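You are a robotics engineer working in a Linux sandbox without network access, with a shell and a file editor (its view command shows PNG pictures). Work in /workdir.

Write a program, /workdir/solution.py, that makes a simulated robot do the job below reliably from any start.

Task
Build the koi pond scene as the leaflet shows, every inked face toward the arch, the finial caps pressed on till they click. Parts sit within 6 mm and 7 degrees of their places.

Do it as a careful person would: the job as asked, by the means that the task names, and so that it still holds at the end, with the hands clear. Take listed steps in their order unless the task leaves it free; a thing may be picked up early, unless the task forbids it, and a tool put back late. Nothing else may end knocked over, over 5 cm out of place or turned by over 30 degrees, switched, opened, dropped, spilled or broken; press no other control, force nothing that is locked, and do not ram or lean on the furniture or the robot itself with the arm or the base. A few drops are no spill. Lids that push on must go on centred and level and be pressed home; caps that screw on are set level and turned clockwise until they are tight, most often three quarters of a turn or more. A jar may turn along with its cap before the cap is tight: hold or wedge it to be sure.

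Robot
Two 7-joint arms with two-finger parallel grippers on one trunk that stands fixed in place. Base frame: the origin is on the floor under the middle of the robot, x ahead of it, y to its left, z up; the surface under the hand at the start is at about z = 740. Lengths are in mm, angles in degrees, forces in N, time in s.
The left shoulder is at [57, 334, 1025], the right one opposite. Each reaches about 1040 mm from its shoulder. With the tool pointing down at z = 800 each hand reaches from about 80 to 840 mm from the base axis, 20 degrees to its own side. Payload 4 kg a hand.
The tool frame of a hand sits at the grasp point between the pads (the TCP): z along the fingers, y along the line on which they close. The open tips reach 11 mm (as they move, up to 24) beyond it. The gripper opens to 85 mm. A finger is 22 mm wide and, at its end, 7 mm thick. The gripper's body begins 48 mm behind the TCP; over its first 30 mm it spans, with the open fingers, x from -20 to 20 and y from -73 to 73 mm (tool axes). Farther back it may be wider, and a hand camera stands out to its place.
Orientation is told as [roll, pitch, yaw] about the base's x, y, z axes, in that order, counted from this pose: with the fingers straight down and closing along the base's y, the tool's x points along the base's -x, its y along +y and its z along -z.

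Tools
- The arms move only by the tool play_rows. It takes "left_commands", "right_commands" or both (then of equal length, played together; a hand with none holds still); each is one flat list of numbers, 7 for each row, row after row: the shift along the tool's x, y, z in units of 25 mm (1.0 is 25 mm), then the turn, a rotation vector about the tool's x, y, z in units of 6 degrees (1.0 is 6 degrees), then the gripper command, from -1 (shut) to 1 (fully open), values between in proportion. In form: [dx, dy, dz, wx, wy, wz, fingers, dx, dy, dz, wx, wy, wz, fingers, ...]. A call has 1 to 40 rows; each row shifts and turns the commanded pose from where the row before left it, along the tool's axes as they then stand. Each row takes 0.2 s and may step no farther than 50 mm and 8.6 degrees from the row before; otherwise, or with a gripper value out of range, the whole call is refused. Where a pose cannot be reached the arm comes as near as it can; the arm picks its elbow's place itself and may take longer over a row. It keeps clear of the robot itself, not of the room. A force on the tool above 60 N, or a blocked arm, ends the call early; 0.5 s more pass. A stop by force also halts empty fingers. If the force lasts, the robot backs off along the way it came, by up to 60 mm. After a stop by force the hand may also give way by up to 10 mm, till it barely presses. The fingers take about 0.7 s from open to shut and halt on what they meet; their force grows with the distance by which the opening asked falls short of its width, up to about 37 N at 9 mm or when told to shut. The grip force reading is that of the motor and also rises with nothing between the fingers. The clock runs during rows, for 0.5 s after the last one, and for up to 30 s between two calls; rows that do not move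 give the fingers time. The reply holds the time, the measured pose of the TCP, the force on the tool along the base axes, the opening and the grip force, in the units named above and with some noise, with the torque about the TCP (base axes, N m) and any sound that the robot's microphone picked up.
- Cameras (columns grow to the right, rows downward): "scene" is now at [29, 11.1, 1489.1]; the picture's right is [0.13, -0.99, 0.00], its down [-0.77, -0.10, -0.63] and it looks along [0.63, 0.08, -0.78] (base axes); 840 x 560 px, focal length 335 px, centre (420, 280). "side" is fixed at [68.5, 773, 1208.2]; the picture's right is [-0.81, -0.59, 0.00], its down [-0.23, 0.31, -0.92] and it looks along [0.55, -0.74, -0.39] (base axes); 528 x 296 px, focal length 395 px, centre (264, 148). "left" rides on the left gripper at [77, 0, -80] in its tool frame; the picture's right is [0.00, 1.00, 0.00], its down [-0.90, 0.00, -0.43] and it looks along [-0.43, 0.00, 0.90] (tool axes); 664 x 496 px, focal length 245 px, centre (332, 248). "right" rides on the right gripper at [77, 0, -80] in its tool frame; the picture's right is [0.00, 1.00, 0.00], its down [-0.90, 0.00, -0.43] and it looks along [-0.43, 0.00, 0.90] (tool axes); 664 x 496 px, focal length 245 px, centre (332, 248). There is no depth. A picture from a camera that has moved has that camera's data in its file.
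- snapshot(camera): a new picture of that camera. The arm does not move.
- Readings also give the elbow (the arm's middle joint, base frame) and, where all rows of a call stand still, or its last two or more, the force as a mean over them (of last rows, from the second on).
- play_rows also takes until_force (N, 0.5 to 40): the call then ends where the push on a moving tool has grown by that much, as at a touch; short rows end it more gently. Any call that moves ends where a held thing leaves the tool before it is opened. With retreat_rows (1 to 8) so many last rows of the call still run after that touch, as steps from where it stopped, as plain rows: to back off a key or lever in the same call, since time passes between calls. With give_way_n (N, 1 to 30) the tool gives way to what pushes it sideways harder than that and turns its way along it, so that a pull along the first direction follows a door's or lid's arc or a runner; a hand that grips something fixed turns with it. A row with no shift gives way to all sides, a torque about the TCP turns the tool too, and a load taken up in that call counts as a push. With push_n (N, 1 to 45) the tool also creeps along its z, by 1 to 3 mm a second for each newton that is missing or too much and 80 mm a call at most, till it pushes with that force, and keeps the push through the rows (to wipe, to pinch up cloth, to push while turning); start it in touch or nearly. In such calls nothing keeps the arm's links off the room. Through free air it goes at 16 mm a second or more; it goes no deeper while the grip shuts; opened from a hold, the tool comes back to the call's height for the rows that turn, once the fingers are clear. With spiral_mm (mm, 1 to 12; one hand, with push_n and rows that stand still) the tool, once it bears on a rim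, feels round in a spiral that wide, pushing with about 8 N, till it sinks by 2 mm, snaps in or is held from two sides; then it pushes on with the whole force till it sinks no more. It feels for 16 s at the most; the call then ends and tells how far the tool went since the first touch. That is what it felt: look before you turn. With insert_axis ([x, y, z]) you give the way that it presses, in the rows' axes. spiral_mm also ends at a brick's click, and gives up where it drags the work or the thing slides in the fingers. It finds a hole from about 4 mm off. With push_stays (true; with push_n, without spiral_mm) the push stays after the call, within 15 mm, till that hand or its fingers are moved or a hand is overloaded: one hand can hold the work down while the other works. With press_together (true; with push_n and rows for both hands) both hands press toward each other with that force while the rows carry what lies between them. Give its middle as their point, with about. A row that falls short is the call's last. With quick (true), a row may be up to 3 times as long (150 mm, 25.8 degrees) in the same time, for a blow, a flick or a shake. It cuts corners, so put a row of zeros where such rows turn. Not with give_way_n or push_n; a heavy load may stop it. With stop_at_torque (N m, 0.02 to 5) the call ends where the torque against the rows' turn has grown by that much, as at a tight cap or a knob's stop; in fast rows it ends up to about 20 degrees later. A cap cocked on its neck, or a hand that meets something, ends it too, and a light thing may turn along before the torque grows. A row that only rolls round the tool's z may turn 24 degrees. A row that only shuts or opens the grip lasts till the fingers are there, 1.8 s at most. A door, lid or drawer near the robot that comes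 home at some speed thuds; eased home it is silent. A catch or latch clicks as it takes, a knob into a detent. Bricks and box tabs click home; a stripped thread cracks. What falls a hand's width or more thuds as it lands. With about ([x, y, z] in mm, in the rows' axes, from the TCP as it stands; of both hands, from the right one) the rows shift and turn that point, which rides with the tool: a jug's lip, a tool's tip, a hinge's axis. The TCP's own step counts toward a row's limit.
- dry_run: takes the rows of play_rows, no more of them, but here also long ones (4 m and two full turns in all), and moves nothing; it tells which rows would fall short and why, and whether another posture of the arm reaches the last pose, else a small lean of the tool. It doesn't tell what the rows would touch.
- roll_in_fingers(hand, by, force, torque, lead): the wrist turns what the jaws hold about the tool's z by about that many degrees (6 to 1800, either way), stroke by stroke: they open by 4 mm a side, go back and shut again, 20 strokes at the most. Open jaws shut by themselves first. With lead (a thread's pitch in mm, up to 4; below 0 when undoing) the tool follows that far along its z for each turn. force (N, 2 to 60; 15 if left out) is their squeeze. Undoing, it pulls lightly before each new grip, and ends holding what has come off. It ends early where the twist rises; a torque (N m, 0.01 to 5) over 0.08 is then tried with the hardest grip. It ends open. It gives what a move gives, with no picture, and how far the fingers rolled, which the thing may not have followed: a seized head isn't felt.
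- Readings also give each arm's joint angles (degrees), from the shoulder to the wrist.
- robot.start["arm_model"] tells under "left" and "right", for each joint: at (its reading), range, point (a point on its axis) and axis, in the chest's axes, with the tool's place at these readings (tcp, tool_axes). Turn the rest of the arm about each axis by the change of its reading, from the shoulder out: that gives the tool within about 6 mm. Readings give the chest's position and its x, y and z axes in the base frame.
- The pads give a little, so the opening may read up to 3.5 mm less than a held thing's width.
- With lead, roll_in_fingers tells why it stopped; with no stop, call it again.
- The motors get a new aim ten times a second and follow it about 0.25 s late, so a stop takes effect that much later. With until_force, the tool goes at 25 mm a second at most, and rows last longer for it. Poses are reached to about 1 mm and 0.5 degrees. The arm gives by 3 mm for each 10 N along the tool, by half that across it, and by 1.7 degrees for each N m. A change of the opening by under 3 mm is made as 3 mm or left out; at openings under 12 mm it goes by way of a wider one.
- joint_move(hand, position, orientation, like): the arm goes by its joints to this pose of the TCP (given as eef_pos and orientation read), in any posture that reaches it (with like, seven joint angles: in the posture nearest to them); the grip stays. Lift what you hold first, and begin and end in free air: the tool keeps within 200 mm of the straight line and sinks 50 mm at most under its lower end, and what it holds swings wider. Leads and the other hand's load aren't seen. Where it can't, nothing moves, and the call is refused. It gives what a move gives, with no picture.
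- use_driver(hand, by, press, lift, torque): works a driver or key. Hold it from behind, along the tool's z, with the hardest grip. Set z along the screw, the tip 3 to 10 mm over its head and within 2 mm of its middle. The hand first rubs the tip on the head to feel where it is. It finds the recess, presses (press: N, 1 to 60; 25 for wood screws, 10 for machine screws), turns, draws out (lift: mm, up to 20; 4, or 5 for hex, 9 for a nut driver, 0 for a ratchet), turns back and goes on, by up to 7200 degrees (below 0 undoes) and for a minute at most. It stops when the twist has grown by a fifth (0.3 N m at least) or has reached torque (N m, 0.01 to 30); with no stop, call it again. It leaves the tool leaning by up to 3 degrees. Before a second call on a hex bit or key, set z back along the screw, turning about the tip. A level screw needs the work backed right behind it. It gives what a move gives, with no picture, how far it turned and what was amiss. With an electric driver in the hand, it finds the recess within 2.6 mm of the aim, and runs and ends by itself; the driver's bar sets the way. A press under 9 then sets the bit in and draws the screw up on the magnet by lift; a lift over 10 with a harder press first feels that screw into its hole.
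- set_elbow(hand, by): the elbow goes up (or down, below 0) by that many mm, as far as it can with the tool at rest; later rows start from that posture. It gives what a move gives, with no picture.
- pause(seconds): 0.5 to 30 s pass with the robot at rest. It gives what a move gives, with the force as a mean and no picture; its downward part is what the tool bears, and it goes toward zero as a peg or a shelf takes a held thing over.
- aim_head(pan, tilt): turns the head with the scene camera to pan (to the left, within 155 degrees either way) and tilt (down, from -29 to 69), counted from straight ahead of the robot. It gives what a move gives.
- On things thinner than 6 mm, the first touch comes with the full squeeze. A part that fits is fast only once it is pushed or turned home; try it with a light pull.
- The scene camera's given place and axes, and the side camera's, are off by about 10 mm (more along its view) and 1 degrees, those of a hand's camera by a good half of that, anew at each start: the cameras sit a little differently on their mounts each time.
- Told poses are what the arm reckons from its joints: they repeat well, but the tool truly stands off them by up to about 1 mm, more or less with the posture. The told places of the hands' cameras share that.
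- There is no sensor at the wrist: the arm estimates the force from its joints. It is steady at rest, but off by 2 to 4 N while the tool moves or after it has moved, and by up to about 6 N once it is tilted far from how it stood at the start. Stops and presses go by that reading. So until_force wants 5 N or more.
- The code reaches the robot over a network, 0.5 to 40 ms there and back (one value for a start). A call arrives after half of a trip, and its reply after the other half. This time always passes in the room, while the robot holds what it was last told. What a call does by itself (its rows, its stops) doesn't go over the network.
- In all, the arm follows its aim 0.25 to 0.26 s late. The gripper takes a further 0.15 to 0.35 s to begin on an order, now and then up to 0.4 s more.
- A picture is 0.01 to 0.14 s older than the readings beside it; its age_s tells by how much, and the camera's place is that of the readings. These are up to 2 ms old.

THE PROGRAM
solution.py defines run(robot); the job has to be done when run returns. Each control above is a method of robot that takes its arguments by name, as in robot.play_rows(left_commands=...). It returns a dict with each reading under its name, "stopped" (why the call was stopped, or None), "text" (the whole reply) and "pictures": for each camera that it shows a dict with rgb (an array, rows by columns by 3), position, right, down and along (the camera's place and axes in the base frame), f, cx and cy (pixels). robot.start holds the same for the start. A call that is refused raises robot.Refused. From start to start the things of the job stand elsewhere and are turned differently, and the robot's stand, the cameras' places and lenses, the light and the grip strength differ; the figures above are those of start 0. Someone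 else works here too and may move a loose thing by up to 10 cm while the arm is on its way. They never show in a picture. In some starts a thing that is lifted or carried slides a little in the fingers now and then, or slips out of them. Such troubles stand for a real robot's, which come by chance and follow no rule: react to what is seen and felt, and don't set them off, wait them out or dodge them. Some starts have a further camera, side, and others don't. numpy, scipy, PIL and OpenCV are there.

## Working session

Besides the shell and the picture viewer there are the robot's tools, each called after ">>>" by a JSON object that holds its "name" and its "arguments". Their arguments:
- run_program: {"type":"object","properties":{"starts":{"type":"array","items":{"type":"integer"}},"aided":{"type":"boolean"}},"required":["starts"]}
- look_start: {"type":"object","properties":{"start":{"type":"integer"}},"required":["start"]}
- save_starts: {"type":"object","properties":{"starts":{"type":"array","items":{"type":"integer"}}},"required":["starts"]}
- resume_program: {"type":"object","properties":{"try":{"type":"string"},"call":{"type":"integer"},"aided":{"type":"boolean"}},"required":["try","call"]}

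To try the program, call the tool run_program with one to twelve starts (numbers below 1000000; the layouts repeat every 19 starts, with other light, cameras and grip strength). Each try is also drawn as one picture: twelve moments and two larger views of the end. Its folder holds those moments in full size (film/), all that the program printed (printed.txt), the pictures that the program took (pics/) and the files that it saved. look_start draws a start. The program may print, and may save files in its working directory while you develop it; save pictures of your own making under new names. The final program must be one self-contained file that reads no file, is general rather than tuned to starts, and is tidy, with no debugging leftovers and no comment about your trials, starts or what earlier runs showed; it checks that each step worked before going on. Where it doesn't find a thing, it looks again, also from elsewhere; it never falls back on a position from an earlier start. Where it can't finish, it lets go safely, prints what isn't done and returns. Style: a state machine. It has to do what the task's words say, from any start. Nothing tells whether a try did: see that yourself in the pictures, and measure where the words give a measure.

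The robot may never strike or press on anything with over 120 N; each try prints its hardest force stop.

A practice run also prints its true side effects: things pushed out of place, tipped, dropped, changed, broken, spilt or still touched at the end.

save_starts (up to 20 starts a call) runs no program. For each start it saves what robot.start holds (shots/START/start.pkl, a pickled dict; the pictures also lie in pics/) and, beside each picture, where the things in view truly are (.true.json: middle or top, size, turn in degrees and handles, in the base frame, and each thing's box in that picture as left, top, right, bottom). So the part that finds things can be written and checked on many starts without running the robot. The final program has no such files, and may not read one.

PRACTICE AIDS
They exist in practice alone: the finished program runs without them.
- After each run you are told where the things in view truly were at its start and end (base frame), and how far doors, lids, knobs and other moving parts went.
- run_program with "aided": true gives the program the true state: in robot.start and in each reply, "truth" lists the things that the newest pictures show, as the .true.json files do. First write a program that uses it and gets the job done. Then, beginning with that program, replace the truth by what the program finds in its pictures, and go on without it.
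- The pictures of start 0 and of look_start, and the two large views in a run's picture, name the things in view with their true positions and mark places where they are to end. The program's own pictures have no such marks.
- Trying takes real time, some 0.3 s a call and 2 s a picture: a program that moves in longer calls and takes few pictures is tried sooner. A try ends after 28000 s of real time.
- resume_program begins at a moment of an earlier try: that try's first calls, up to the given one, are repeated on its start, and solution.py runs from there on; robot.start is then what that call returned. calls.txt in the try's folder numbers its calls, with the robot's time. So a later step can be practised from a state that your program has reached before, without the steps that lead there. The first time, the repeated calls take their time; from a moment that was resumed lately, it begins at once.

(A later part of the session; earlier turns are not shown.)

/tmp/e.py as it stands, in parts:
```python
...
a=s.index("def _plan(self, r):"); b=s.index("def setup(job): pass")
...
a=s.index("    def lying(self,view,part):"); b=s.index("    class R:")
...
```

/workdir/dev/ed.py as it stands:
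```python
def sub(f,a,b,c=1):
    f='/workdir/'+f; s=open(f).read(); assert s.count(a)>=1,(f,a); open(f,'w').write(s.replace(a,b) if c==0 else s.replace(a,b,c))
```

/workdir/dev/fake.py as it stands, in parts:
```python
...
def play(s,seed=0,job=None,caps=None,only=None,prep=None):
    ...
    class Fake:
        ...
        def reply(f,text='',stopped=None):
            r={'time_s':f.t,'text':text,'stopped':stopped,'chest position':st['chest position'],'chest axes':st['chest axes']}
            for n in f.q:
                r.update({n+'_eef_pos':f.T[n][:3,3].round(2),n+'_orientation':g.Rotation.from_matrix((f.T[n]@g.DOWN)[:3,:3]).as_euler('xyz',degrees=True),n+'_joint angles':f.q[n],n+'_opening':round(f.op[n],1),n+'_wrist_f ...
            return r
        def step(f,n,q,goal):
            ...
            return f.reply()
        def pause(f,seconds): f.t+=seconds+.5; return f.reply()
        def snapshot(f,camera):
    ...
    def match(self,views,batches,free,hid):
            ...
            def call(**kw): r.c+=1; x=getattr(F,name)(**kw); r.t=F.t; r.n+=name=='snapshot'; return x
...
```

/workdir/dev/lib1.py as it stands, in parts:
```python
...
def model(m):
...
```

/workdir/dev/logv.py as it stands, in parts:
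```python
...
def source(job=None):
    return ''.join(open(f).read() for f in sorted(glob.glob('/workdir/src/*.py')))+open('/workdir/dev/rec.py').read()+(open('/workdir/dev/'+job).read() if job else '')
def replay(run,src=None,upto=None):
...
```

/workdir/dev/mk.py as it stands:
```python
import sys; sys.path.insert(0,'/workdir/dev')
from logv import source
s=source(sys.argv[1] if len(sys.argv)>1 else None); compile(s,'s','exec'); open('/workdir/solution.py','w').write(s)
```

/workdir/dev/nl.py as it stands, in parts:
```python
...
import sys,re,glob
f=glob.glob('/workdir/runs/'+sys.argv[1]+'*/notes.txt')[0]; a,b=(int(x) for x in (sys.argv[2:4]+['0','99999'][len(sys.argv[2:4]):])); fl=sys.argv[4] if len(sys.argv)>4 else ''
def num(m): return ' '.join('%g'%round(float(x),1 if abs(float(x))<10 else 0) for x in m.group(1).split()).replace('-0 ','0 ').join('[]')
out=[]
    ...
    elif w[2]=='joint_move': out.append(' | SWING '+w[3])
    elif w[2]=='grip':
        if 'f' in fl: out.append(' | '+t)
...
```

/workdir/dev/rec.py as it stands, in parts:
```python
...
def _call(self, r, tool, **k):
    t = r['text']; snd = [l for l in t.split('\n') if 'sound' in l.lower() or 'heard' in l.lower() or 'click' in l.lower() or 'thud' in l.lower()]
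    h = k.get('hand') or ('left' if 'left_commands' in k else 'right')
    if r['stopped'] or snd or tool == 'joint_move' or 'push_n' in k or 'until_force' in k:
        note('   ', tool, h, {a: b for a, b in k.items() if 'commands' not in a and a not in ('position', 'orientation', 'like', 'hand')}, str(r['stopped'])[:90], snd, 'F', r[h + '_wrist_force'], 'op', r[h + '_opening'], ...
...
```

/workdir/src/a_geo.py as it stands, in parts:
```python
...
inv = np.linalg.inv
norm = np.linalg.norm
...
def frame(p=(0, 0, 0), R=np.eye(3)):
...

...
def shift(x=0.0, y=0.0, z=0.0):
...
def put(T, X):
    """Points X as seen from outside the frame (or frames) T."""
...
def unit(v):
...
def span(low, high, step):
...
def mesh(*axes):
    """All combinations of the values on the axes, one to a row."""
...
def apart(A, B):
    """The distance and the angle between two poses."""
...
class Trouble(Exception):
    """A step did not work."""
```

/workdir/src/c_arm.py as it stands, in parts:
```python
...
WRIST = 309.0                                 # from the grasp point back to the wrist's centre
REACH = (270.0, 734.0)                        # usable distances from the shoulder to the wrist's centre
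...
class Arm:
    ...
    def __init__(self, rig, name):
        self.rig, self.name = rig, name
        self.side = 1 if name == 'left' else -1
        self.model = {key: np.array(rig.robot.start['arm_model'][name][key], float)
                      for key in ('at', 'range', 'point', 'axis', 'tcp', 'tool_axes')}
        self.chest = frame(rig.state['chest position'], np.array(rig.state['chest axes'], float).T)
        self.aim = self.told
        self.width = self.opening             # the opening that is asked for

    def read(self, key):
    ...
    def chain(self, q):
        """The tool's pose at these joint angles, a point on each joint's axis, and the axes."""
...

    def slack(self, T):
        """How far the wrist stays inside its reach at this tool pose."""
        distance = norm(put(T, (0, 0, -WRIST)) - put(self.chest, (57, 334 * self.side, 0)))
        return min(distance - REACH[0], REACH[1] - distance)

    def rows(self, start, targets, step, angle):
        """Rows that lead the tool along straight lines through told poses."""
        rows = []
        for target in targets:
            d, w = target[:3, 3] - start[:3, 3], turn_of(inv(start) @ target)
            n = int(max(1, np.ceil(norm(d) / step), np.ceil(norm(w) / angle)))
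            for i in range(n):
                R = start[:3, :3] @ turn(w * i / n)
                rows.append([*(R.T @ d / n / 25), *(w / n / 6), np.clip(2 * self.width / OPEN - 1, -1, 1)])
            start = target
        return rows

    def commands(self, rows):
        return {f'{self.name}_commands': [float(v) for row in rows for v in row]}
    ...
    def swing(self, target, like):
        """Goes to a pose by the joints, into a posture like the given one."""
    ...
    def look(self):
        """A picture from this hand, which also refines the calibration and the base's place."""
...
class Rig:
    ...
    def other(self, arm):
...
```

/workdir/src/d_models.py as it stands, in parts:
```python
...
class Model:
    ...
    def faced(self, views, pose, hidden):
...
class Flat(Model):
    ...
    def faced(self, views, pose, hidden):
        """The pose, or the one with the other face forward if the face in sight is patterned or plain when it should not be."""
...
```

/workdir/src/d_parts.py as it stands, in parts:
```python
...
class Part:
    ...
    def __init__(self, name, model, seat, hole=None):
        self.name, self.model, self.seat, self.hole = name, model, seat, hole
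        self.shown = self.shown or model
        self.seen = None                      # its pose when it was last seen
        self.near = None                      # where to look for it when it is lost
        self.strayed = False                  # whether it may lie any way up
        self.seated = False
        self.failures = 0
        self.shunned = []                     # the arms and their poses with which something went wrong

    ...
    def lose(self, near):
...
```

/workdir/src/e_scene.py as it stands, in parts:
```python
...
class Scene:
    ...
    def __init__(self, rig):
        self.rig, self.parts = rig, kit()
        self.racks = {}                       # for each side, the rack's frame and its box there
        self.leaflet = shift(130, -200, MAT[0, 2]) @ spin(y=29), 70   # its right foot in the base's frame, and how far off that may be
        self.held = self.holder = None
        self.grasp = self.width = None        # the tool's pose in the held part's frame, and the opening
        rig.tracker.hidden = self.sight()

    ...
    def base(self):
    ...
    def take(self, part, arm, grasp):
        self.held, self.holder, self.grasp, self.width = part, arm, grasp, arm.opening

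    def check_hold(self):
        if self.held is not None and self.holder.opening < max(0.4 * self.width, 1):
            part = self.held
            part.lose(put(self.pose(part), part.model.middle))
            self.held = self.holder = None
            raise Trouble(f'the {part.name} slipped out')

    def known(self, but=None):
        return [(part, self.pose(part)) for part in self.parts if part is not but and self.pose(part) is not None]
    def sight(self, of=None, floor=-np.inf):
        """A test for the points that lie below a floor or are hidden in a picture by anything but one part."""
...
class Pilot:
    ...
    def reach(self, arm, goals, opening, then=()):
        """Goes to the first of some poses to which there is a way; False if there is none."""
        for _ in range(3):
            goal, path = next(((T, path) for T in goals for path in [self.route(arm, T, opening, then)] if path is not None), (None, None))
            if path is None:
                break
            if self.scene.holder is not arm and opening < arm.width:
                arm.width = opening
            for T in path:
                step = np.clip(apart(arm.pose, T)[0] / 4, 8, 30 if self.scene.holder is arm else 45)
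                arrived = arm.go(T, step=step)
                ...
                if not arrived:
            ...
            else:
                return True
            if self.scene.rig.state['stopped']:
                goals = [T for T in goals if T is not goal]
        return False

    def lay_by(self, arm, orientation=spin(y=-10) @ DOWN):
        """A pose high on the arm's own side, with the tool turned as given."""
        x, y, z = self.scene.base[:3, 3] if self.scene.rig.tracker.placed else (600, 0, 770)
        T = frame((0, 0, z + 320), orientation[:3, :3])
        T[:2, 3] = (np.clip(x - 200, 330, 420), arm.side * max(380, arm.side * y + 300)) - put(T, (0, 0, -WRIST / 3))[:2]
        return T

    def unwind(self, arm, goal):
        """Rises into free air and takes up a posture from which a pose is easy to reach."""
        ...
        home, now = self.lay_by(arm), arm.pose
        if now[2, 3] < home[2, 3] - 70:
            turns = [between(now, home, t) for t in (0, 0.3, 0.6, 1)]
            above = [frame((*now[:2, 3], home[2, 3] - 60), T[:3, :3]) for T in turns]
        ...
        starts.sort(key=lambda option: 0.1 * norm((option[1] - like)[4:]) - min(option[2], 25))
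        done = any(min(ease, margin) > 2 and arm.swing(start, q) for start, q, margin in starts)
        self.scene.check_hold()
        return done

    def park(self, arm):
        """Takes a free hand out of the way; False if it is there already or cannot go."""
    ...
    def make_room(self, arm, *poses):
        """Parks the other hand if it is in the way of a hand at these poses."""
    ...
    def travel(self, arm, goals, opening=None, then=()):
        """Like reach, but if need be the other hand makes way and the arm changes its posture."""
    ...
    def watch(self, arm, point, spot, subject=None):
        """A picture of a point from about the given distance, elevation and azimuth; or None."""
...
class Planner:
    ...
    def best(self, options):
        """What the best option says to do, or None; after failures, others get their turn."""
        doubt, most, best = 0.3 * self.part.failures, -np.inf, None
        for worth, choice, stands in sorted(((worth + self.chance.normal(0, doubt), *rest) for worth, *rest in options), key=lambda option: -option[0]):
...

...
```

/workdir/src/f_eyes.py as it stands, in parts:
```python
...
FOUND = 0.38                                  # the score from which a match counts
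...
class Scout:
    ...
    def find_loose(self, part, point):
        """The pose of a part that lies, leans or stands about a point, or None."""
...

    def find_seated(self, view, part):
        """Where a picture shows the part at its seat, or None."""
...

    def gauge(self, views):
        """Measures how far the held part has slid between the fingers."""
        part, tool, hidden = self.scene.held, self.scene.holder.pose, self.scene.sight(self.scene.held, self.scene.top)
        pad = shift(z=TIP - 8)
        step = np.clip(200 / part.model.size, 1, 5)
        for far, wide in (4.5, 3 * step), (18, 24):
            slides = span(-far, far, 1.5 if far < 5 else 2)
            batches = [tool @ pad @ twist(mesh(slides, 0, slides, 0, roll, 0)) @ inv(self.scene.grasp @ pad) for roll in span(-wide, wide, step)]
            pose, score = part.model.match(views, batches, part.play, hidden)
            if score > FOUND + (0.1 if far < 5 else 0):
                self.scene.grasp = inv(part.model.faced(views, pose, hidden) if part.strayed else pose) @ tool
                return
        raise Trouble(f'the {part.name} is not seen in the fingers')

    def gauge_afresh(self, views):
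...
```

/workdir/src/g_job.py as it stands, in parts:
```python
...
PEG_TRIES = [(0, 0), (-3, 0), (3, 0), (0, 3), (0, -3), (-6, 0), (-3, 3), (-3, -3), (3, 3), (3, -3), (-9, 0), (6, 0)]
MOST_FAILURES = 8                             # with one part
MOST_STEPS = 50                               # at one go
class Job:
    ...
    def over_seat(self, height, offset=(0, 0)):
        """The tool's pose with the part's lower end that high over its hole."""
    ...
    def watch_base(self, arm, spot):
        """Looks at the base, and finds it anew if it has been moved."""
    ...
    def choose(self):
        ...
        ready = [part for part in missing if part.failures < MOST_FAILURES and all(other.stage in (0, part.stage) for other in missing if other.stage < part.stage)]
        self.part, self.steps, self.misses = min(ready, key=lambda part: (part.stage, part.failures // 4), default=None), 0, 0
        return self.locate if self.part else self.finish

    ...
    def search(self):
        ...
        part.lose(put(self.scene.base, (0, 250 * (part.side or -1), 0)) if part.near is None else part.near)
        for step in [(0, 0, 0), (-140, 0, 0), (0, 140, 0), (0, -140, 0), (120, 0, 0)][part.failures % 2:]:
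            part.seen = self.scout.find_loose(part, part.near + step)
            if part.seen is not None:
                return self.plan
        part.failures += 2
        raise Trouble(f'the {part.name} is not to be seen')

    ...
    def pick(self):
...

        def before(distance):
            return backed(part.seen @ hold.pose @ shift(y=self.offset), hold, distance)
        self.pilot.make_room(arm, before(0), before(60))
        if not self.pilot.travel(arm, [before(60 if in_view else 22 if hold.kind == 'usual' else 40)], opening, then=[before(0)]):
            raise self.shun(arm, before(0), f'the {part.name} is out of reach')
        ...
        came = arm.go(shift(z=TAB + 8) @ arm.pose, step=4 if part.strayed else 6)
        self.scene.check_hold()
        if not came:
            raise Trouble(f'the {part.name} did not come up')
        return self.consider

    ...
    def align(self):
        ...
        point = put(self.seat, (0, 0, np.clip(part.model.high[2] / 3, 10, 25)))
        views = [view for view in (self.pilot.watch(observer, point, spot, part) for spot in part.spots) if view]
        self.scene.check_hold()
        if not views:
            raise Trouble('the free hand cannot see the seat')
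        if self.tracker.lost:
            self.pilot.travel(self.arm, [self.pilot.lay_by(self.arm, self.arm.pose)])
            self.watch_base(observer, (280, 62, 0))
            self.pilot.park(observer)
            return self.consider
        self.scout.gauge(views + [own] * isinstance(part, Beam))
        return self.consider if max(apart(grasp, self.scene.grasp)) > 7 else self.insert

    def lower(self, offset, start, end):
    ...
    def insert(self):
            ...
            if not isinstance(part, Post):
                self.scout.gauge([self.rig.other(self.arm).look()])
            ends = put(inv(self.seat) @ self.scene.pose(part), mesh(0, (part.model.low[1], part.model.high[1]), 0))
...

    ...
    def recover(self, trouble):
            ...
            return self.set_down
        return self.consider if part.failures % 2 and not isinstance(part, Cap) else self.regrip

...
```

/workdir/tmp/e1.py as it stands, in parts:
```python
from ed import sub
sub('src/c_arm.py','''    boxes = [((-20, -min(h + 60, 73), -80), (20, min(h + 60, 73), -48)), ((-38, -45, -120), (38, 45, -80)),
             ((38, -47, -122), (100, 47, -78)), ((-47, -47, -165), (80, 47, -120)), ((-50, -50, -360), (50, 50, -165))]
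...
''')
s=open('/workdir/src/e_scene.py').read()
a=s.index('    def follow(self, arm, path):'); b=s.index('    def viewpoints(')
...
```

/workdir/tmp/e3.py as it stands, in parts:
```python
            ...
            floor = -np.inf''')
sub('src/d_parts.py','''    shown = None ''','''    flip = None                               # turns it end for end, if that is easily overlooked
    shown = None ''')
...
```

```bash
cd /workdir/dev; PYTHONPATH=.:$PYTHONPATH python - <<'E'
from ed import sub
# elbow
sub('src/c_arm.py','''    def slack(self, T):
        """How far the wrist stays inside its reach at this tool pose."""
        distance = norm(put(T, (0, 0, -WRIST)) - put(self.chest, (57, 334 * self.side, 0)))
        return min(distance - REACH[0], REACH[1] - distance)
''','''    def slack(self, T):
        """How far the wrist stays inside its reach at this tool pose."""
        distance = norm(put(T, (0, 0, -WRIST)) - self.shoulder)
        return min(distance - REACH[0], REACH[1] - distance)

    @property
    def wound(self):
        """Whether the shoulder or the wrist has wound itself up toward a limit."""
        q = self.read('joint angles')
        return q[1] < 0 or not -140 < q[2] < 60 or abs(q[4]) > 130

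    def raise_elbow(self):
        """Brings the elbow up again if it has sunk inward, where it is in the other arm's way, or far outward."""
        line, elbow = unit(put(self.told, (0, 0, -WRIST)) - self.shoulder), self.read('elbow') - self.shoulder
        left = np.cross((0, 0, 1), line)
        if not -20 < np.degrees(np.arctan2(self.side * elbow @ left, elbow @ np.cross(line, left))) < 100:
            self.rig.call('set_elbow', hand=self.name, by=400)
''')
sub('src/c_arm.py','''        self.aim = self.told
        self.width = self.opening ''','''        self.shoulder = put(self.chest, (57, 334 * self.side, 0))
        self.aim = self.told
        self.width = self.opening ''')
sub('src/e_scene.py','''            else:
                return True
            if self.scene.rig.state['stopped']:
                goals''','''            else:
                arm.raise_elbow()
                return True
            if self.scene.rig.state['stopped'] and 'left the tool' not in self.scene.rig.state['stopped']:
                goals''')
sub('src/e_scene.py','''        """A pose high on the arm's own side, with the tool turned as given."""
        x, y, z = self.scene.base[:3, 3] if self.scene.rig.tracker.placed else (600, 0, 770)
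        T = frame((0, 0, z + 320), orientation[:3, :3])
        T[:2, 3] = (np.clip(x - 200, 330, 420), arm.side * max(380, arm.side * y + 300)) - put(T, (0, 0, -WRIST / 3))[:2]
        return T
''','''        """A pose high on the arm's own side, with the tool turned as given; a load stays well over the table."""
        x, y, z = self.scene.base[:3, 3] if self.scene.rig.tracker.placed else (600, 0, 770)
        T = frame((0, 0, z + 320), orientation[:3, :3])
        if self.scene.holder is arm:
            return shift(min(x - 90, 520), arm.side * max(250, arm.side * y + 220), -60) @ T
        return shift(np.clip(x - 200, 330, 420), arm.side * max(380, arm.side * y + 300)) @ frame(-put(T, (0, 0, -WRIST / 3)) * (1, 1, 0)) @ T
''')
sub('src/e_scene.py','''        if now[2, 3] < home[2, 3] - 70:
            turns''','''        if now[2, 3] < home[2, 3] - 70 or self.scene.holder is arm:
            turns''')
sub('src/e_scene.py','''        done = any(min(ease, margin) > 2 and arm.swing(start, q) for start, q, margin in starts)
        self.scene.check_hold()
''','''        self.scene.check_hold()
        done = any(min(ease, margin) > 2 and arm.swing(start, q) for start, q, margin in starts)
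        self.scene.check_hold()
''')
sub('src/e_scene.py','''        if self.held is not None and self.holder.opening < max(0.4 * self.width, 1):
            part = self.held
            part.lose(put(self.pose(part), part.model.middle))
            self.held = self.holder = None
            raise Trouble(f'the {part.name} slipped out')
''','''        part = self.held
        if part and self.holder.opening < max(0.4 * self.width, 1):
            part.lose(put(self.pose(part), part.model.middle))
            self.held = self.holder = None
            raise Trouble(f'the {part.name} slipped out')
''')
sub('src/e_scene.py','''        self.scene.check_hold()
        done = any(''','''        done = any(''')
sub('src/e_scene.py','''doubt, most, best = 0.3 * self.part.failures,''','''doubt, most, best = min(0.3 * self.part.failures, 2),''')
# gauge
sub('src/f_eyes.py','''    def gauge(self, views):
        """Measures how far the held part has slid between the fingers."""''','''    def gauge(self, views, least):
        """Measures how far the held part has slid between the fingers; False if no match gets the least score."""''')
sub('src/f_eyes.py','''        step = np.clip(200 / part.model.size, 1, 5)
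        for far, wide in (4.5, 3 * step), (18, 24):
''','''        step, found = np.clip(200 / part.model.size, 1, 5), []
        for far, wide, bonus in (4.5, 3 * step, 0.04), (18, 24, 0):
''')
sub('src/f_eyes.py','''            if score > FOUND + (0.1 if far < 5 else 0):
                self.scene.grasp = inv(part.model.faced(views, pose, hidden) if part.strayed else pose) @ tool
                return
        raise Trouble(f'the {part.name} is not seen in the fingers')
''','''            found.append((score + bonus, pose))
            if score > FOUND + 0.1:
                break
        score, pose = max(found, key=lambda match: match[0])
        if score > least:
            self.scene.grasp = inv(part.model.faced(views, pose, hidden) if part.strayed else pose) @ tool
        return score > least
''')
sub('src/g_job.py','''        views = [view for view in (self.pilot.watch(observer, point, spot, part) for spot in part.spots) if view]
        self.scene.check_hold()
        if not views:
            raise Trouble('the free hand cannot see the seat')
        if self.tracker.lost:
            self.pilot.travel(self.arm, [self.pilot.lay_by(self.arm, self.arm.pose)])
            self.watch_base(observer, (280, 62, 0))
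            self.pilot.park(observer)
            return self.consider
        self.scout.gauge(views + [own] * isinstance(part, Beam))
        return self.consider if max(apart(grasp, self.scene.grasp)) > 7 else self.insert
''','''        for spots in part.spots, np.add(part.spots, (15, 5, -30 * observer.side)):
            views = [view for view in (self.pilot.watch(observer, point, spot, part) for spot in spots) if view]
            self.scene.check_hold()
            if views and self.tracker.lost:
                self.pilot.travel(self.arm, [self.pilot.lay_by(self.arm, self.arm.pose)])
                self.watch_base(observer, (280, 62, 0))
                self.pilot.park(observer)
                return self.consider
            if views and self.scout.gauge(views + [own] * isinstance(part, Beam), 0.35):
                return self.consider if max(apart(grasp, self.scene.grasp)) > 7 else self.insert
        if not views:
            self.pilot.unwind(self.arm, self.over_seat(0))
        raise Trouble(f'the free hand does not see the {part.name} over its seat')
''')
sub('src/g_job.py','''self.scout.gauge([self.rig.other(self.arm).look()])''','''self.scout.gauge([self.rig.other(self.arm).look()], 0.25)''')
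sub('src/g_job.py','''        self.pilot.make_room(arm, before(0), before(60))
''','''        if arm.wound:
            self.pilot.unwind(arm, before(0))
        self.pilot.make_room(arm, before(0), before(60))
''')
sub('src/g_job.py','MOST_FAILURES = 8     ','MOST_FAILURES = 14    ')
sub('src/g_job.py','''        return self.consider if part.failures % 2 and not isinstance(part, Cap) else self.regrip''','''        self.scene.setbacks += 1
        return self.consider if self.scene.setbacks < 2 and not isinstance(part, Cap) else self.regrip''')
sub('src/e_scene.py','''self.held, self.holder, self.grasp, self.width = part, arm, grasp, arm.opening''','''self.held, self.holder, self.grasp, self.width, self.setbacks = part, arm, grasp, arm.opening, 0''')
sub('src/e_scene.py','''        rig.tracker.hidden = self.sight()''','''        self.setbacks = 0                     # with this grasp
        rig.tracker.hidden = self.sight()''')
sub('dev/fake.py','''        def pause(f,seconds)''','''        def set_elbow(f,hand,by):
            q=f.q[hand]; a=getattr(body,hand); f.t+=3
            for k in range(60):
                tool,P,axes=a.chain(q); J=np.vstack([np.radians(np.cross(axes,tool[:3,3]-P)).T,5*axes.T]); n=np.linalg.svd(J)[2][-1]*3
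                dz=a.chain(q+n)[1][3][2]-P[3][2]
                if abs(dz)<.7: break
                q2,ok=f.step(hand,q+n*np.sign(dz),f.T[hand])
                if not ok: break
                q=q2
            f.q[hand]=q; return f.reply()
        def pause(f,seconds)''')
sub('dev/fake.py',"n+'_grasp_force':0}","n+'_grasp_force':0,n+'_elbow':getattr(body,n).chain(f.q[n])[1][3]}")
sub('dev/rec.py',"or tool == 'joint_move' or","or tool in ('joint_move', 'set_elbow') or")
sub('dev/nl.py',"    elif w[2]=='grip':","    elif w[2]=='set_elbow': out.append(' | ELBOW '+w[3])\n    elif w[2]=='grip':")
E
cat ../src/b_vis.py
```

```text
# ---------------------------------------------------------------- pictures

class View:
    """A picture with its camera's pose."""

    def __init__(self, picture):
        u, _, vt = np.linalg.svd(np.array([picture['right'], picture['down'], picture['along']], float).T)
        self.told = self.pose = frame(picture['position'], u @ vt)
        self.rgb = np.asarray(picture['rgb'], np.float32)
        self.f, self.centre = picture['f'], np.array([picture['cx'], picture['cy']]) - 0.5
        self.white = np.full(3, 155.0)        # the mat's colour
        self.hands = []                       # the hands' inverse poses and boxes when it was taken

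    @property
    def eye(self):
        return self.pose[:3, 3]

    def project(self, X, pose=None):
        q = put(inv(self.pose if pose is None else pose), X)
        return self.centre + self.f * q[..., :2] / np.maximum(q[..., 2:], 1.0)

    def inside(self, pixels, margin=3):
        return ((pixels > margin) & (pixels < np.array(self.rgb.shape[1::-1]) - 1 - margin)).all(-1)

    def pick(self, pixels, image=None, method=cv2.INTER_LINEAR):
        """The image's values at a two-dimensional array of pixels."""
        return cv2.remap(self.rgb if image is None else image, np.clip(pixels, -9, 9999).astype(np.float32), None, method)

    def colours(self, X):
        """The colours at a two-dimensional array of points, where the mat's is (100, 100, 100)."""
        return self.pick(self.project(X)) * np.float32(100 / self.white)

    def edges(self, X, along, outward, reach, channel=None):
        """Looks for an edge up to `reach` pixels to either side of each point.

        `channel` weighs the colours so that they rise outward; without it any change of colour counts.
        Gives the pixels, the outward directions in the picture, the edges' offsets and their strengths.
        """
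        pixels = self.project(X)
        t = unit(self.project(X + 0.1 * along) - pixels)
        n = t[:, ::-1] * (1, -1)
        n *= np.where(((self.project(X + 0.1 * outward) - pixels) * n).sum(1) < 0, -1, 1)[:, None]
        steps = span(-reach - 0.75, reach + 0.75, 0.25)
        line = pixels[:, None] + steps[None, :, None] * n[:, None]
        profile = np.mean([self.pick(line + k * t[:, None], method=cv2.INTER_CUBIC) for k in (-0.6, 0, 0.6)], 0)
        slope = profile[:, 4:] - profile[:, :-4]
        slope = norm(slope, axis=2) if channel is None else (slope * channel[:, None]).sum(2)
        peaks = (slope[:, 1:-1] >= slope[:, :-2]) & (slope[:, 1:-1] >= slope[:, 2:])
        i = np.argmax(np.where(peaks, slope[:, 1:-1], 0) * np.exp(-0.5 * (steps[3:-3] / reach) ** 2), 1)
        k = np.arange(len(i))
        before, top, after = slope[k, i], slope[k, i + 1], slope[k, i + 2]
        offset = steps[i + 3] + 0.125 * np.clip((before - after) / np.minimum(before - 2 * top + after, -1e-6), -1, 1)
        return pixels, n, offset, top * peaks[k, i] * self.inside(pixels, reach + 2)


def robust_fit(residuals, start, information, mean, rounds=4):
    """Least squares with a Gaussian prior that sets outliers aside; gives the answer and its information."""
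    x = np.array(start, float)
    r = residuals(x)
    J = np.stack([(residuals(x + 0.01 * e) - r) / 0.01 for e in np.eye(len(x))], 1)
    for k in range(rounds + 1):
        weight = 1 / (1 + (r / (1.0 if k > 1 else 3.0)) ** 2)
        H = information + J.T @ (J * weight[:, None])
        x -= np.linalg.solve(H, J.T @ (weight * r) + information @ (x - mean))
        r = residuals(x)
    return x, H


# ---------------------------------------------------------------- the base and the calibration

PITCH = 19.0                                  # between the rows of slots; row 0 is at the back
BASE_SIZE = np.array([188.0, 230.0, 20.0])
SOCKETS = [(-76.0, 99.0), (-76.0, -99.0)]
HOLES = ([((4 - row) * PITCH, 0.0, 3.7, 121.2) for row in range(0, 9, 2)]
         + [((4 - row) * PITCH, s * y, 3.7, 17.2) for row, y in ((1, 60), (3, 32), (5, 50), (7, 26)) for s in (1, -1)]
         + [(x, y, 14.8, 14.8) for x, y in SOCKETS])


def hole_edges():
    """Points on the rims of the base's holes, in facing pairs, with their outward directions and their holes."""
    rows = []
    for k, (x, y, dx, dy) in enumerate(HOLES):
        for t in span(-0.5, 0.5, 1 / max(4, dy // 9))[1:-1]:
            rows += [(x + s * dx / 2, y + t * dy, 0, s, 0, 0, k) for s in (1, -1)]
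        for t in (-0.25, 0, 0.25) if dx > 10 else (0, 0):
            rows += [(x + t * dx, y + s * dy / 2, 0, 0, s, 0, k) for s in (1, -1)]
    rows = np.array(rows, float)
    return rows[:, :3], rows[:, 3:6], rows[:, 6].astype(int)


def border_edges():
    """Points on the border of the base's top, with their outward directions."""
    N = np.repeat([[1.0, 0, 0], [-1, 0, 0], [0, 1, 0], [0, -1, 0]], 14, 0)
    t = np.tile(span(-0.92, 0.92, 1.84 / 13), 4)[:, None]
    return (N + t * np.cross(N, (0, 0, 1))) * BASE_SIZE / 2, N


def find_base(view, top):
    """The base's rough pose from its pattern of slots, or None; `top` is about the height of its top."""
    best, scale = (0.55, None), 2.0
    filled = cv2.morphologyEx(view.rgb, cv2.MORPH_CLOSE, np.ones((9, 9), np.uint8))
    wood = (filled[..., 0] > 1.3 * filled[..., 2] + 10) & (filled[..., 1] > 0.55 * filled[..., 0])
    slots = np.clip(np.log((filled[..., 0] + 10) / (view.rgb[..., 0] + 10)) - 0.1, 0, 0.5) * wood
    pattern = np.zeros((1200, 1200), np.float32)
    for x, y, dx, dy in HOLES:
        cv2.rectangle(pattern, np.int32(4 * np.array([y - dy / 2, x - dx / 2]) + 600), np.int32(4 * np.array([y + dy / 2, x + dx / 2]) + 599), 1.0, -1)
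    pattern = cv2.GaussianBlur(cv2.resize(pattern, (150, 150), interpolation=cv2.INTER_AREA), (0, 0), 0.8)
    xs, ys = span(200, 1000, scale), span(-500, 500, scale)
    for z in top + span(-30, 30, 10):
        floor = cv2.GaussianBlur(view.pick(view.project(mesh(xs, ys, z)).reshape(len(xs), len(ys), 2), slots), (0, 0), 0.6)
        floor += 0.03 * (np.indices(floor.shape).sum(0) % 2).astype(np.float32)   # so that bare ground scores low
        for yaw in span(-24, 24, 2):
            turned = cv2.warpAffine(pattern, cv2.getRotationMatrix2D((74.5, 74.5), -yaw, 1), (150, 150))[22:128, 15:135]
            _, score, _, (j, i) = cv2.minMaxLoc(cv2.matchTemplate(floor, turned, cv2.TM_CCOEFF_NORMED))
            if score > best[0]:
                best = score, np.array([xs[i] + 52.5 * scale, ys[j] + 59.5 * scale, z, yaw])
    return best[1]


class Tracker:
    """A Kalman filter for the base's place and for what is amiss in the told poses.

    For each arm it holds the camera's error on its mount, the offsets of the seven joints, and
    a small remainder that lasts only while the arm stays near its posture.
    """
    MOUNT, JOINTS, REMAINDER = np.arange(6), np.arange(6, 13), np.arange(13, 19)
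    BASE = np.arange(38, 42)
    SPREAD = np.array([4.0] * 3 + [0.6] * 3 + [0.12] * 7 + [0.25] * 3 + [0.04] * 3)

    def __init__(self):
        self.x = np.zeros(42)
        self.P = np.diag(np.r_[self.SPREAD, self.SPREAD, np.ones(4)] ** 2)
        self.postures = {}
        self.placed = False
        self.filled = set()                   # holes that hold a part
        self.hidden = lambda view, X: np.zeros(len(X), bool)
        self.whites = {}                      # the mat's colour in each camera
        self.support = self.expected = 0      # how many edges agreed in the last picture, and how many should have

    @staticmethod
    def base_at(v):
        return shift(*v[:3]) @ spin(z=v[3])

    @property
    def base(self):
        return self.base_at(self.x[self.BASE])

    @property
    def agrees(self):
        """Whether the last picture showed the base where it is thought to be."""
        return self.support >= max(20, 0.5 * self.expected)

    @property
    def lost(self):
        """Whether the last picture should have shown the base well, but did not."""
        return self.expected > 50 and self.support < 0.25 * self.expected

    def place_base(self, v):
        self.x[self.BASE], self.placed = v, True
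        self.P[self.BASE, :] = self.P[:, self.BASE] = 0
        self.loosen(8.0, 2.0)
        self.P[40, 40] = 10.0 ** 2

    def loosen(self, distance, angle):
        """The base may have slid."""
        self.P[self.BASE, self.BASE] += np.array([distance, distance, 0, angle]) ** 2

    def follow(self, arm):
        """Lets the remainder fade as the arm changes its posture; gives the arm's place in the state."""
        first, q = 19 * (arm.side < 0), arm.read('joint angles')
        keep = np.exp(-(norm(q - self.postures.setdefault(arm.name, q)) / 40) ** 2)
        if keep < 0.9:
            i = first + self.REMAINDER
            self.x[i] *= keep
            self.P[i, :] *= keep
            self.P[:, i] *= keep
            self.P[i, i] += (1 - keep ** 2) * self.SPREAD[self.REMAINDER] ** 2
            self.postures[arm.name] = q
        return first

    def error_of(self, v, joints, tcp):
        points, axes = joints
        offsets, remainder = v[self.JOINTS], v[self.REMAINDER]
        d = np.radians(offsets) @ np.cross(axes, tcp - points) + remainder[:3]
        return frame(tcp + d, turn(offsets @ axes + remainder[3:])) @ frame(-tcp)

    def arm_error(self, arm):
        first = self.follow(arm)
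        return self.error_of(self.x[first:first + 19], arm.joints(), arm.read('eef_pos'))

    def measure(self, view, base, reach):
        """The base's edges in a picture: points in the base's frame, their pixels and their directions there,
        and how many points should have been in sight."""
        X, N, hole = hole_edges()
        border, out = border_edges()
        facing = ((put(inv(base), view.eye) - border) * out).sum(1) > 0
        border[facing, 2] = -BASE_SIZE[2]
        channel = np.vstack([np.tile([0.7, 0.3, 0], (len(X), 1)), np.tile([-1.0, 0, 1], (len(border), 1))])
        m, X, N = len(X), np.vstack([X, border]), np.vstack([N, out]) @ base[:3, :3].T
        pixels, n, offset, strength = view.edges(put(base, X), np.cross(N, (0, 0, 1)), N, reach, channel)
        beside = view.pick((pixels + (offset + np.r_[np.full(m, 2.0), np.full(len(X) - m, -2.5)])[:, None] * n)[None])[0]
        in_sight = view.inside(pixels, reach + 2) & ~self.hidden(view, put(base, X))
        in_sight[:m] &= ~np.isin(hole, list(self.filled))
        good = in_sight & (strength > 0.09 * beside[:, 0] + 2) & (beside[:, 0] > 1.15 * beside[:, 2] + 5)
        good[:m] = np.repeat(good[:m].reshape(-1, 2).all(1), 2)
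        offset[:m] -= np.repeat(offset[:m].reshape(-1, 2).mean(1), 2)
        offset[m:] += np.where(facing, 0.7, 0.15)     # shade makes the border seem to lie farther in
        return X[good], (pixels + offset[:, None] * n)[good], n[good], in_sight.sum()

    def update(self, arm, view):
        """Fits the base in a picture and sets the picture's true pose."""
        first = self.follow(arm)
        joints, tcp = arm.joints(), arm.read('eef_pos')
        marks = mesh((-60, 60), (-60, 60), 0)

        def camera(x):
            v = x[first:first + 19]
            return self.error_of(v, joints, tcp) @ view.told @ twist(v[self.MOUNT])

        def corners(x):
            return view.project(put(self.base_at(x[self.BASE]), marks), camera(x)).ravel()

        view.pose, view.white = camera(self.x), self.whites.get(arm.name, view.white)
        self.support = self.expected = 0
        if not self.placed:
            return
        x, information = self.x, inv(self.P)
        J = np.stack([(corners(x + 0.01 * e) - corners(x)) / 0.01 for e in np.eye(42)], 1)
        doubt = np.sqrt(np.diag(J @ self.P @ J.T).max())
        rough = find_base(view, x[40]) if doubt > 3 else None
        if rough is not None:
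            seen = view.project(put(self.base_at(rough), marks)).ravel()
            x, _ = robust_fit(lambda x: (corners(x) - seen) / 3, x, information, self.x)
        for reach in [r for r in (6, 4) if r < 3 * doubt] + [3, 2, 1.5]:
            view.pose = camera(x)
            X, pixels, n, self.expected = self.measure(view, self.base_at(x[self.BASE]), reach)
            if len(X) < 12:
                break

            def residuals(x):
                return ((view.project(put(self.base_at(x[self.BASE]), X), camera(x)) - pixels) * n).sum(1) / (0.2 * reach)
            x, H = robust_fit(residuals, x, information, self.x)
        else:
            self.support = int((np.abs(residuals(x)) < 1.5).sum())
        if self.agrees:
            self.x, self.P = x, inv(H)
        view.pose = camera(self.x)
        if self.agrees and self.support > 150 and arm.name not in self.whites:
            border, out = border_edges()
            mat = view.pick(view.project(put(self.base, border + 12 * out - (0, 0, BASE_SIZE[2])))[None])[0]
            view.white = self.whites[arm.name] = np.median(mat[mat[:, 2] >= np.median(mat[:, 2])], 0)
```

```bash
cd /workdir/dev; PYTHONPATH=.:$PYTHONPATH python - <<'E'
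from ed import sub
sub('src/g_job.py','''        for step in [(0, 0, 0), (-140, 0, 0), (0, 140, 0), (0, -140, 0), (120, 0, 0)][part.failures % 2:]:
            part.seen = self.scout.find_loose(part, part.near + step)
            if part.seen is not None:
                return self.plan
        part.failures += 2
''','''        part.haunts = part.haunts or self.scout.haunts(part.near)
        for point in part.haunts[:4]:
            part.seen = self.scout.find_loose(part, point)
            if part.seen is not None:
                part.haunts = []
                return self.plan
        part.haunts, part.failures = part.haunts[4:], part.failures + 2
''')
sub('src/g_job.py','part.failures // 4)','2 * part.failures // MOST_FAILURES)')
sub('src/f_eyes.py','''    def find_seated(self''','''    def haunts(self, near):
        """Points about which a lost part may lie, the likeliest first."""
        base = self.scene.base
        around = put(inv(base), near) + np.array([(-70, 0, 0), (-40, 140, 0), (-40, -140, 0), (90, 0, 0)])
        around[:, 0] = around[:, 0].clip(-190, 130)
        return [*put(base, around), *sorted(put(base, mesh((-140, 60), span(-450, 450, 180), 0)), key=lambda point: norm(point - near))]

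    def find_seated(self''')
sub('src/d_parts.py','''        self.strayed = False  ''','''        self.haunts = []                      # where to look after that
        self.strayed = False  ''')
E
export OMP_NUM_THREADS=1 OPENBLAS_NUM_THREADS=1; (timeout 560 python fake.py 3,11,9,17 > ../tmp/fa.out 2>&1 &); timeout 560 python fake.py 12,10,0,4; sleep 15; cat ../tmp/fa.out
```

```text
12 0 t 766 real 107 swings 7 noroute 32 | the right lily is out of reach. | The scene is built. |  []
10 0 t 958 real 177 swings 9 noroute 28 | the fingers met something at the beam. | the fingers met something at the beam. | The scene is built. |  []
0 0 t 698 real 84 swings 2 noroute 2 | The scene is built. |  []
4 0 t 830 real 103 swings 8 noroute 29 | The scene is built. |  []
3 0 t 759 real 96 swings 4 noroute 15 | The scene is built. |  []
11 0 t 751 real 85 swings 5 noroute 20 | The scene is built. |  []
9 0 t 859 real 104 swings 5 noroute 21 | The scene is built. |  []
17 0 t 795 real 102 swings 9 noroute 34 | the right cap is out of reach. | The scene is built. |  []
```

```bash
cd /workdir/dev; sed -i "s#f=glob.glob('/workdir/runs/'+sys.argv\[1\]+'\*/notes.txt')\[0\]#f=(glob.glob('/workdir/runs/'+sys.argv[1]+'*/notes.txt')+glob.glob('/workdir/tmp/'+sys.argv[1]+'/notes.txt'))[0]#" nl.py; python nl.py f12_0 | grep -E "no route|SWING|RECOV" | sed 's/ 0\.[0-9][0-9]//g' | cut -c1-700; echo; python nl.py f10_0 | grep -E "no route|SWING|RECOV" | sed 's/ 0\.[0-9][0-9]//g' | cut -c1-600
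```

```text
77 LOCATE left reed | PLAN@81 | plan right usual w 3.0 off 0 tips [0 0 58] z [0 0.4 -0.9] part [85 -335 -3 0 0 0] | PICK@81 | SWING right | CONSIDER@90 | CARRY@90 | ALIGN@95 | INSERT@101 | RELEASE@105 | CHECK@107
275 LOCATE teal wave | no route left [-76 255 129] slack 53 | no route left [-58 255 106] slack 57 | no route left [-94 255 153] slack 53 | no route left [-74 266 129] slack 55 | PLAN@288 | plan left usual w 3.0 off 0 tips [0 70 28] z [0 -0.8 -0.6] part [-35 255 -3 0 0 0] | PICK@288 | SWING left | CONSIDER@297 | CARRY@297 | ALIGN@304 | INSERT@311 | RELEASE@315 | CHECK@317
319 LOCATE yellow koi | PLAN@323 | plan right usual w 3.0 off 0 tips [0 0 48] z [0 0.2 -1] part [10 -250 -3 0 0 0] | PICK@323 | CONSIDER@329 | CARRY@329 | left {} short [] F [0 0 0] op 12.5 z 1057.32 | SWING left | ALIGN@338 | INSERT@345 | RELEASE@349 | CHECK@351
388 LOCATE green wave | no route left [-120 255 126] slack 54 | no route left [-105 255 100] slack 53 | no route left [-134 255 152] slack 58 | no route left [-119 261 126] slack 54 | PLAN@400 | plan left usual w 3.0 off 0 tips [0 0 21] z [0 0 -1] part [-95 255 -3 0 0 0] | PICK@400 | SWING left | CONSIDER@409 | CARRY@409 | ALIGN@417 | INSERT@424 | RELEASE@428 | CHECK@430
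466 LOCATE right lily | PLAN@471 | plan right usual w 3.0 off 0 tips [0 0 27] z [0 0.1 -1] part [-65 -170 -3 0 0 0] | PICK@471 | no route left [-117 330 320] slack 171 | no route left [-100 330 320] slack 142 | no route left [-105 330 320] slack 151 | no route left [-110 330 320] slack 160 | no route left [-117 330 320] slack 171 | no route left [-121 -170 260] slack 163 | no route left [-121 -170 260] slack 155 | no route left [-121 -170 260] slack 148 | no route left [-121 -170 260] slack 138 | no route right [-65 -172 70] slack 141 | no route left [-117 330 320] slack 171 | no route left [-100 330 320] slack 142 | no route left [-105 330 320] slack 151 | no route left [-110 330 320] slack
492 RECOVER right lily the right lily is out of reach
492 LOCATE right lily | PLAN@494 | plan left faces w 3.0 off 0 tips [0 -0.4 34] z [0 0 -1] part [-65 -170 -3 0 0 0] | PICK@494 | SWING left | CONSIDER@502 | CARRY@502 | ALIGN@506 | ELBOW right | INSERT@515 | RELEASE@519 | CHECK@521
555 LOCATE left post | PLAN@562 | plan right usual w 14.0 off 0 tips [0 0 80] z [0 0.2 -1] part [85 -282 -3 0 0 0] | PICK@562 | no route right [-100 -430 320] slack 142 | no route right [-105 -430 320] slack 151 | no route right [-110 -430 320] slack 160 | no route right [-117 -430 320] slack 171 | SWING right | CONSIDER@579 | CARRY@579 | ALIGN@587 | INSERT@596 | RELEASE@598 | CHECK@600

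 | FIND_BASE@0 | SURVEY@8 | no route right [-51 0 171] slack 59 | seek beam 1 [-160 -12 -20 0 0 20] low 0.0 | seek cap 1 [-167 -243 -10 -38 84 38] low 0.0 | seek cap 1 [-319 -369 -20 0 0 0] low 0.0 | seek cap 1 [154 -260 -19 68 70 -68] low -9.0
210 LOCATE orange koi | PLAN@214 | plan right usual w 3.0 off 0 tips [0 0 66] z [0 0.2 -1] part [10 -335 -3 0 0 0] | PICK@214 | CONSIDER@220 | CARRY@220 | no route right [19 27 117] slack 22 | SWING right | ALIGN@230 | INSERT@237 | RELEASE@241 | CHECK@243
565 LOCATE beam | seek beam 2 [-160 -12 -20 0 0 20] low 0.0 | PLAN@578 | plan right usual w 22.0 off 0 tips [0 0 4.4] z [0.1 -0.2 -1] part [-160 -12 -20 0 0 -160] | PICK@578 | no route right [-161 -7.8 68] slack 152 | ELBOW right | SWING right | right {} short [] F [0 0 0] op 36.0 z 812.26 | right {} short [] F [0 0 0] op 36.0 z 807.6
591 RECOVER beam the fingers met something at the beam
591 LOCATE beam | no route right [-149 -12 189] slack 56 | no route right [-145 -12 159] slack 62 | no route right [-153 -12 219] slack 49 | ELBOW right | ELBOW right | ELBOW right | no route right [-205 54 171] slack 122 | no route right [-195 38 147] slack 134 | no route right [-216 69 194] slack 108 | no route right [-218 71 158] slack 111 | no route right [-192 35 180] slack 129 | ELBOW right | SWING right | seek beam 4 [-160 -12 -20 0 0 20] low 0.0 | PLAN@631 | plan right usual w 22.0 off 0 tips [0 0 4.4] z [0.1 -0.2 -1] part [-160 -12 -20 0 0 -160] | PICK@631 | no route right [-161 -7.8 
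643 RECOVER beam the fingers met something at the beam
643 LOCATE beam | no route right [-149 -12 189] slack 56 | no route right [-145 -12 159] slack 62 | no route right [-153 -12 219] slack 49 | ELBOW right | ELBOW right | ELBOW right | no route right [-205 54 171] slack 122 | no route right [-195 38 147] slack 134 | no route right [-216 69 194] slack 108 | no route right [-218 71 158] slack 111 | no route right [-192 35 180] slack 129 | ELBOW right | SWING right | seek beam 4 [-160 -12 -20 0 0 20] low 0.0 | PLAN@683 | plan left usual w 22.0 off 0 tips [0 0 4.4] z [0.1 -0.2 -1] part [-160 -12 -20 0 0 20] | PICK@683 | CONSIDER@693 | CARRY@693 | AL
716 LOCATE left cap | ELBOW right | seek cap 2 [-167 -243 -10 -38 84 38] low 0.0 | PLAN@725 | plan right usual w 19.4 off 0 tips [7.4 0 13] z [-0.1 -0.1 -1] part [-167 -243 -10 -38 84 38] | PICK@725 | SWING right | CONSIDER@736 | CARRY@736 | FEEL@743 | PRESS@747 | RELEASE@749 | CHECK@751
753 LOCATE right cap | no route right [134 -301 89] slack 18
816 SEARCH right cap | ELBOW right | seek cap 1 [-319 -369 -20 0 0 0] low 0.0 | ELBOW right | seek cap 1 [154 -260 -19 68 70 -68] low -9.0 | ELBOW right | ELBOW right | no route right [64 -244 114] slack 66 | no route right [74 -259 90] slack 64 | no route right [53 -229 137] slack 66 | no route right [56 -232 108] slack 88 | no route right [72 -256 118] slack 40 | SWING right | seek cap 4 [154 -260 -19 68 70 -68] low -9.0 | PLAN@857 | plan right aside w 19.4 off 0 tips [3.7 0 7] z [0.2 0 -1] part [154 -260 -19 68 70 -68] | PICK@857 | no route right [136 -267 59] slack 43 | SWING right | CONSI
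877 LOCATE right cap | seek cap 2 [-151 -286 -10 -24 88 24] low 0.0 | PLAN@887 | plan right usual w 19.4 off 0 tips [4.4 0 12] z [-0.3 -0.2 -0.9] part [-151 -286 -10 -24 88 24] | PICK@887 | no route right [-133 -276 68] slack 148 | ELBOW right | SWING right | CONSIDER@901 | CARRY@901 | FEEL@905 | PRESS@909 | RELEASE@911 | CHECK@913 | FINISH@915
```

```bash
cd /workdir; python dev/mk.py; cd dev; export OMP_NUM_THREADS=1 OPENBLAS_NUM_THREADS=1; (timeout 1500 python fake.py 1,2,5,6,7,8,13,14,16,18 > ../tmp/fa.out 2>&1 &)
```

```text
(no output)
```

>>> {"name": "run_program", "arguments": {"starts": [29]}}

```text
start 29: the program ran to its end; ended at 1490 s after 1057 calls; force stops 0; side effects: none; picture: runs/022_start29/film.png
truly, at the start (base frame, mm): sky panel middle [750.0, 255.0, 822.0], turned -90.0 degrees; reed cutout middle [750.0, -174.0, 813.0], turned -90.0 degrees; reed cutout middle [750.0, -334.0, 813.0], turned -90.0 degrees; wave panel middle [690.0, 255.0, 794.0], turned -90.0 degrees; koi cutout middle [675.0, -335.0, 801.0], turned -90.0 degrees; koi cutout middle [675.0, -165.0, 801.0], turned -90.0 degrees; wave panel middle [630.0, 255.0, 786.0], turned -90.0 degrees; koi cutout middle [675.0, -249.0, 792.0], turned -90.0 degrees; koi cutout middle [600.0, -335.0, 792.0], turned -90.0 degrees; wave panel middle [570.0, 255.0, 778.0], turned -90.0 degrees; lily cutout middle [600.0, -170.0, 782.0], turned -90.0 degrees; lily cutout middle [600.0, -250.0, 782.0], turned -90.0 degrees; pebble panel middle [510.0, 255.0, 771.0], turned -90.0 degrees; arch post middle [750.0, -228.0, 829.0], turned -90.0 degrees; arch post middle [750.0, -282.0, 829.0], turned -90.0 degrees; arch beam middle [487.0, 8.0, 757.0], turned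 -109.0 degrees
truly, at the end (base frame, mm): sky panel middle [741.0, 0.0, 825.0], turned -90.0 degrees; reed cutout middle [722.0, -59.0, 816.0], turned -90.0 degrees; reed cutout middle [724.0, 61.0, 816.0], turned -90.0 degrees; wave panel middle [703.0, 0.0, 797.0], turned -90.0 degrees; koi cutout middle [684.0, 32.0, 804.0], turned -90.0 degrees; koi cutout middle [684.0, -32.0, 804.0], turned -90.0 degrees; wave panel middle [665.0, 1.0, 789.0], turned -90.0 degrees; koi cutout middle [646.0, 51.0, 795.0], turned -90.0 degrees; koi cutout middle [646.0, -50.0, 795.0], turned -90.0 degrees; wave panel middle [627.0, 0.0, 781.0], turned -90.0 degrees; lily cutout middle [608.0, -26.0, 785.0], turned -90.0 degrees; lily cutout middle [608.0, 26.0, 785.0], turned -90.0 degrees; pebble panel middle [589.0, 1.0, 774.0], turned -90.0 degrees; arch post middle [589.0, -99.0, 832.0], turned -90.0 degrees; arch post middle [589.0, 99.0, 832.0], turned -90.0 degrees; arch beam middle [589.0, 0.0, 892.0], turned 90.0 degrees
Trouble: the left reed slipped out.
Trouble: the red koi slipped out.
Trouble: the right cap is out of reach.
Trouble: the right cap does not find its peg.
Trouble: the right cap slipped out.
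Trouble: the right cap slipped out.
Trouble: there is no way to hold the right cap.
Trouble: there is no way to hold the right cap.
Trouble: there is no way to hold the right cap.
Trouble: there is no way to hold the right cap.
Trouble: there is no way to hold the right cap.
Not done: right cap
```

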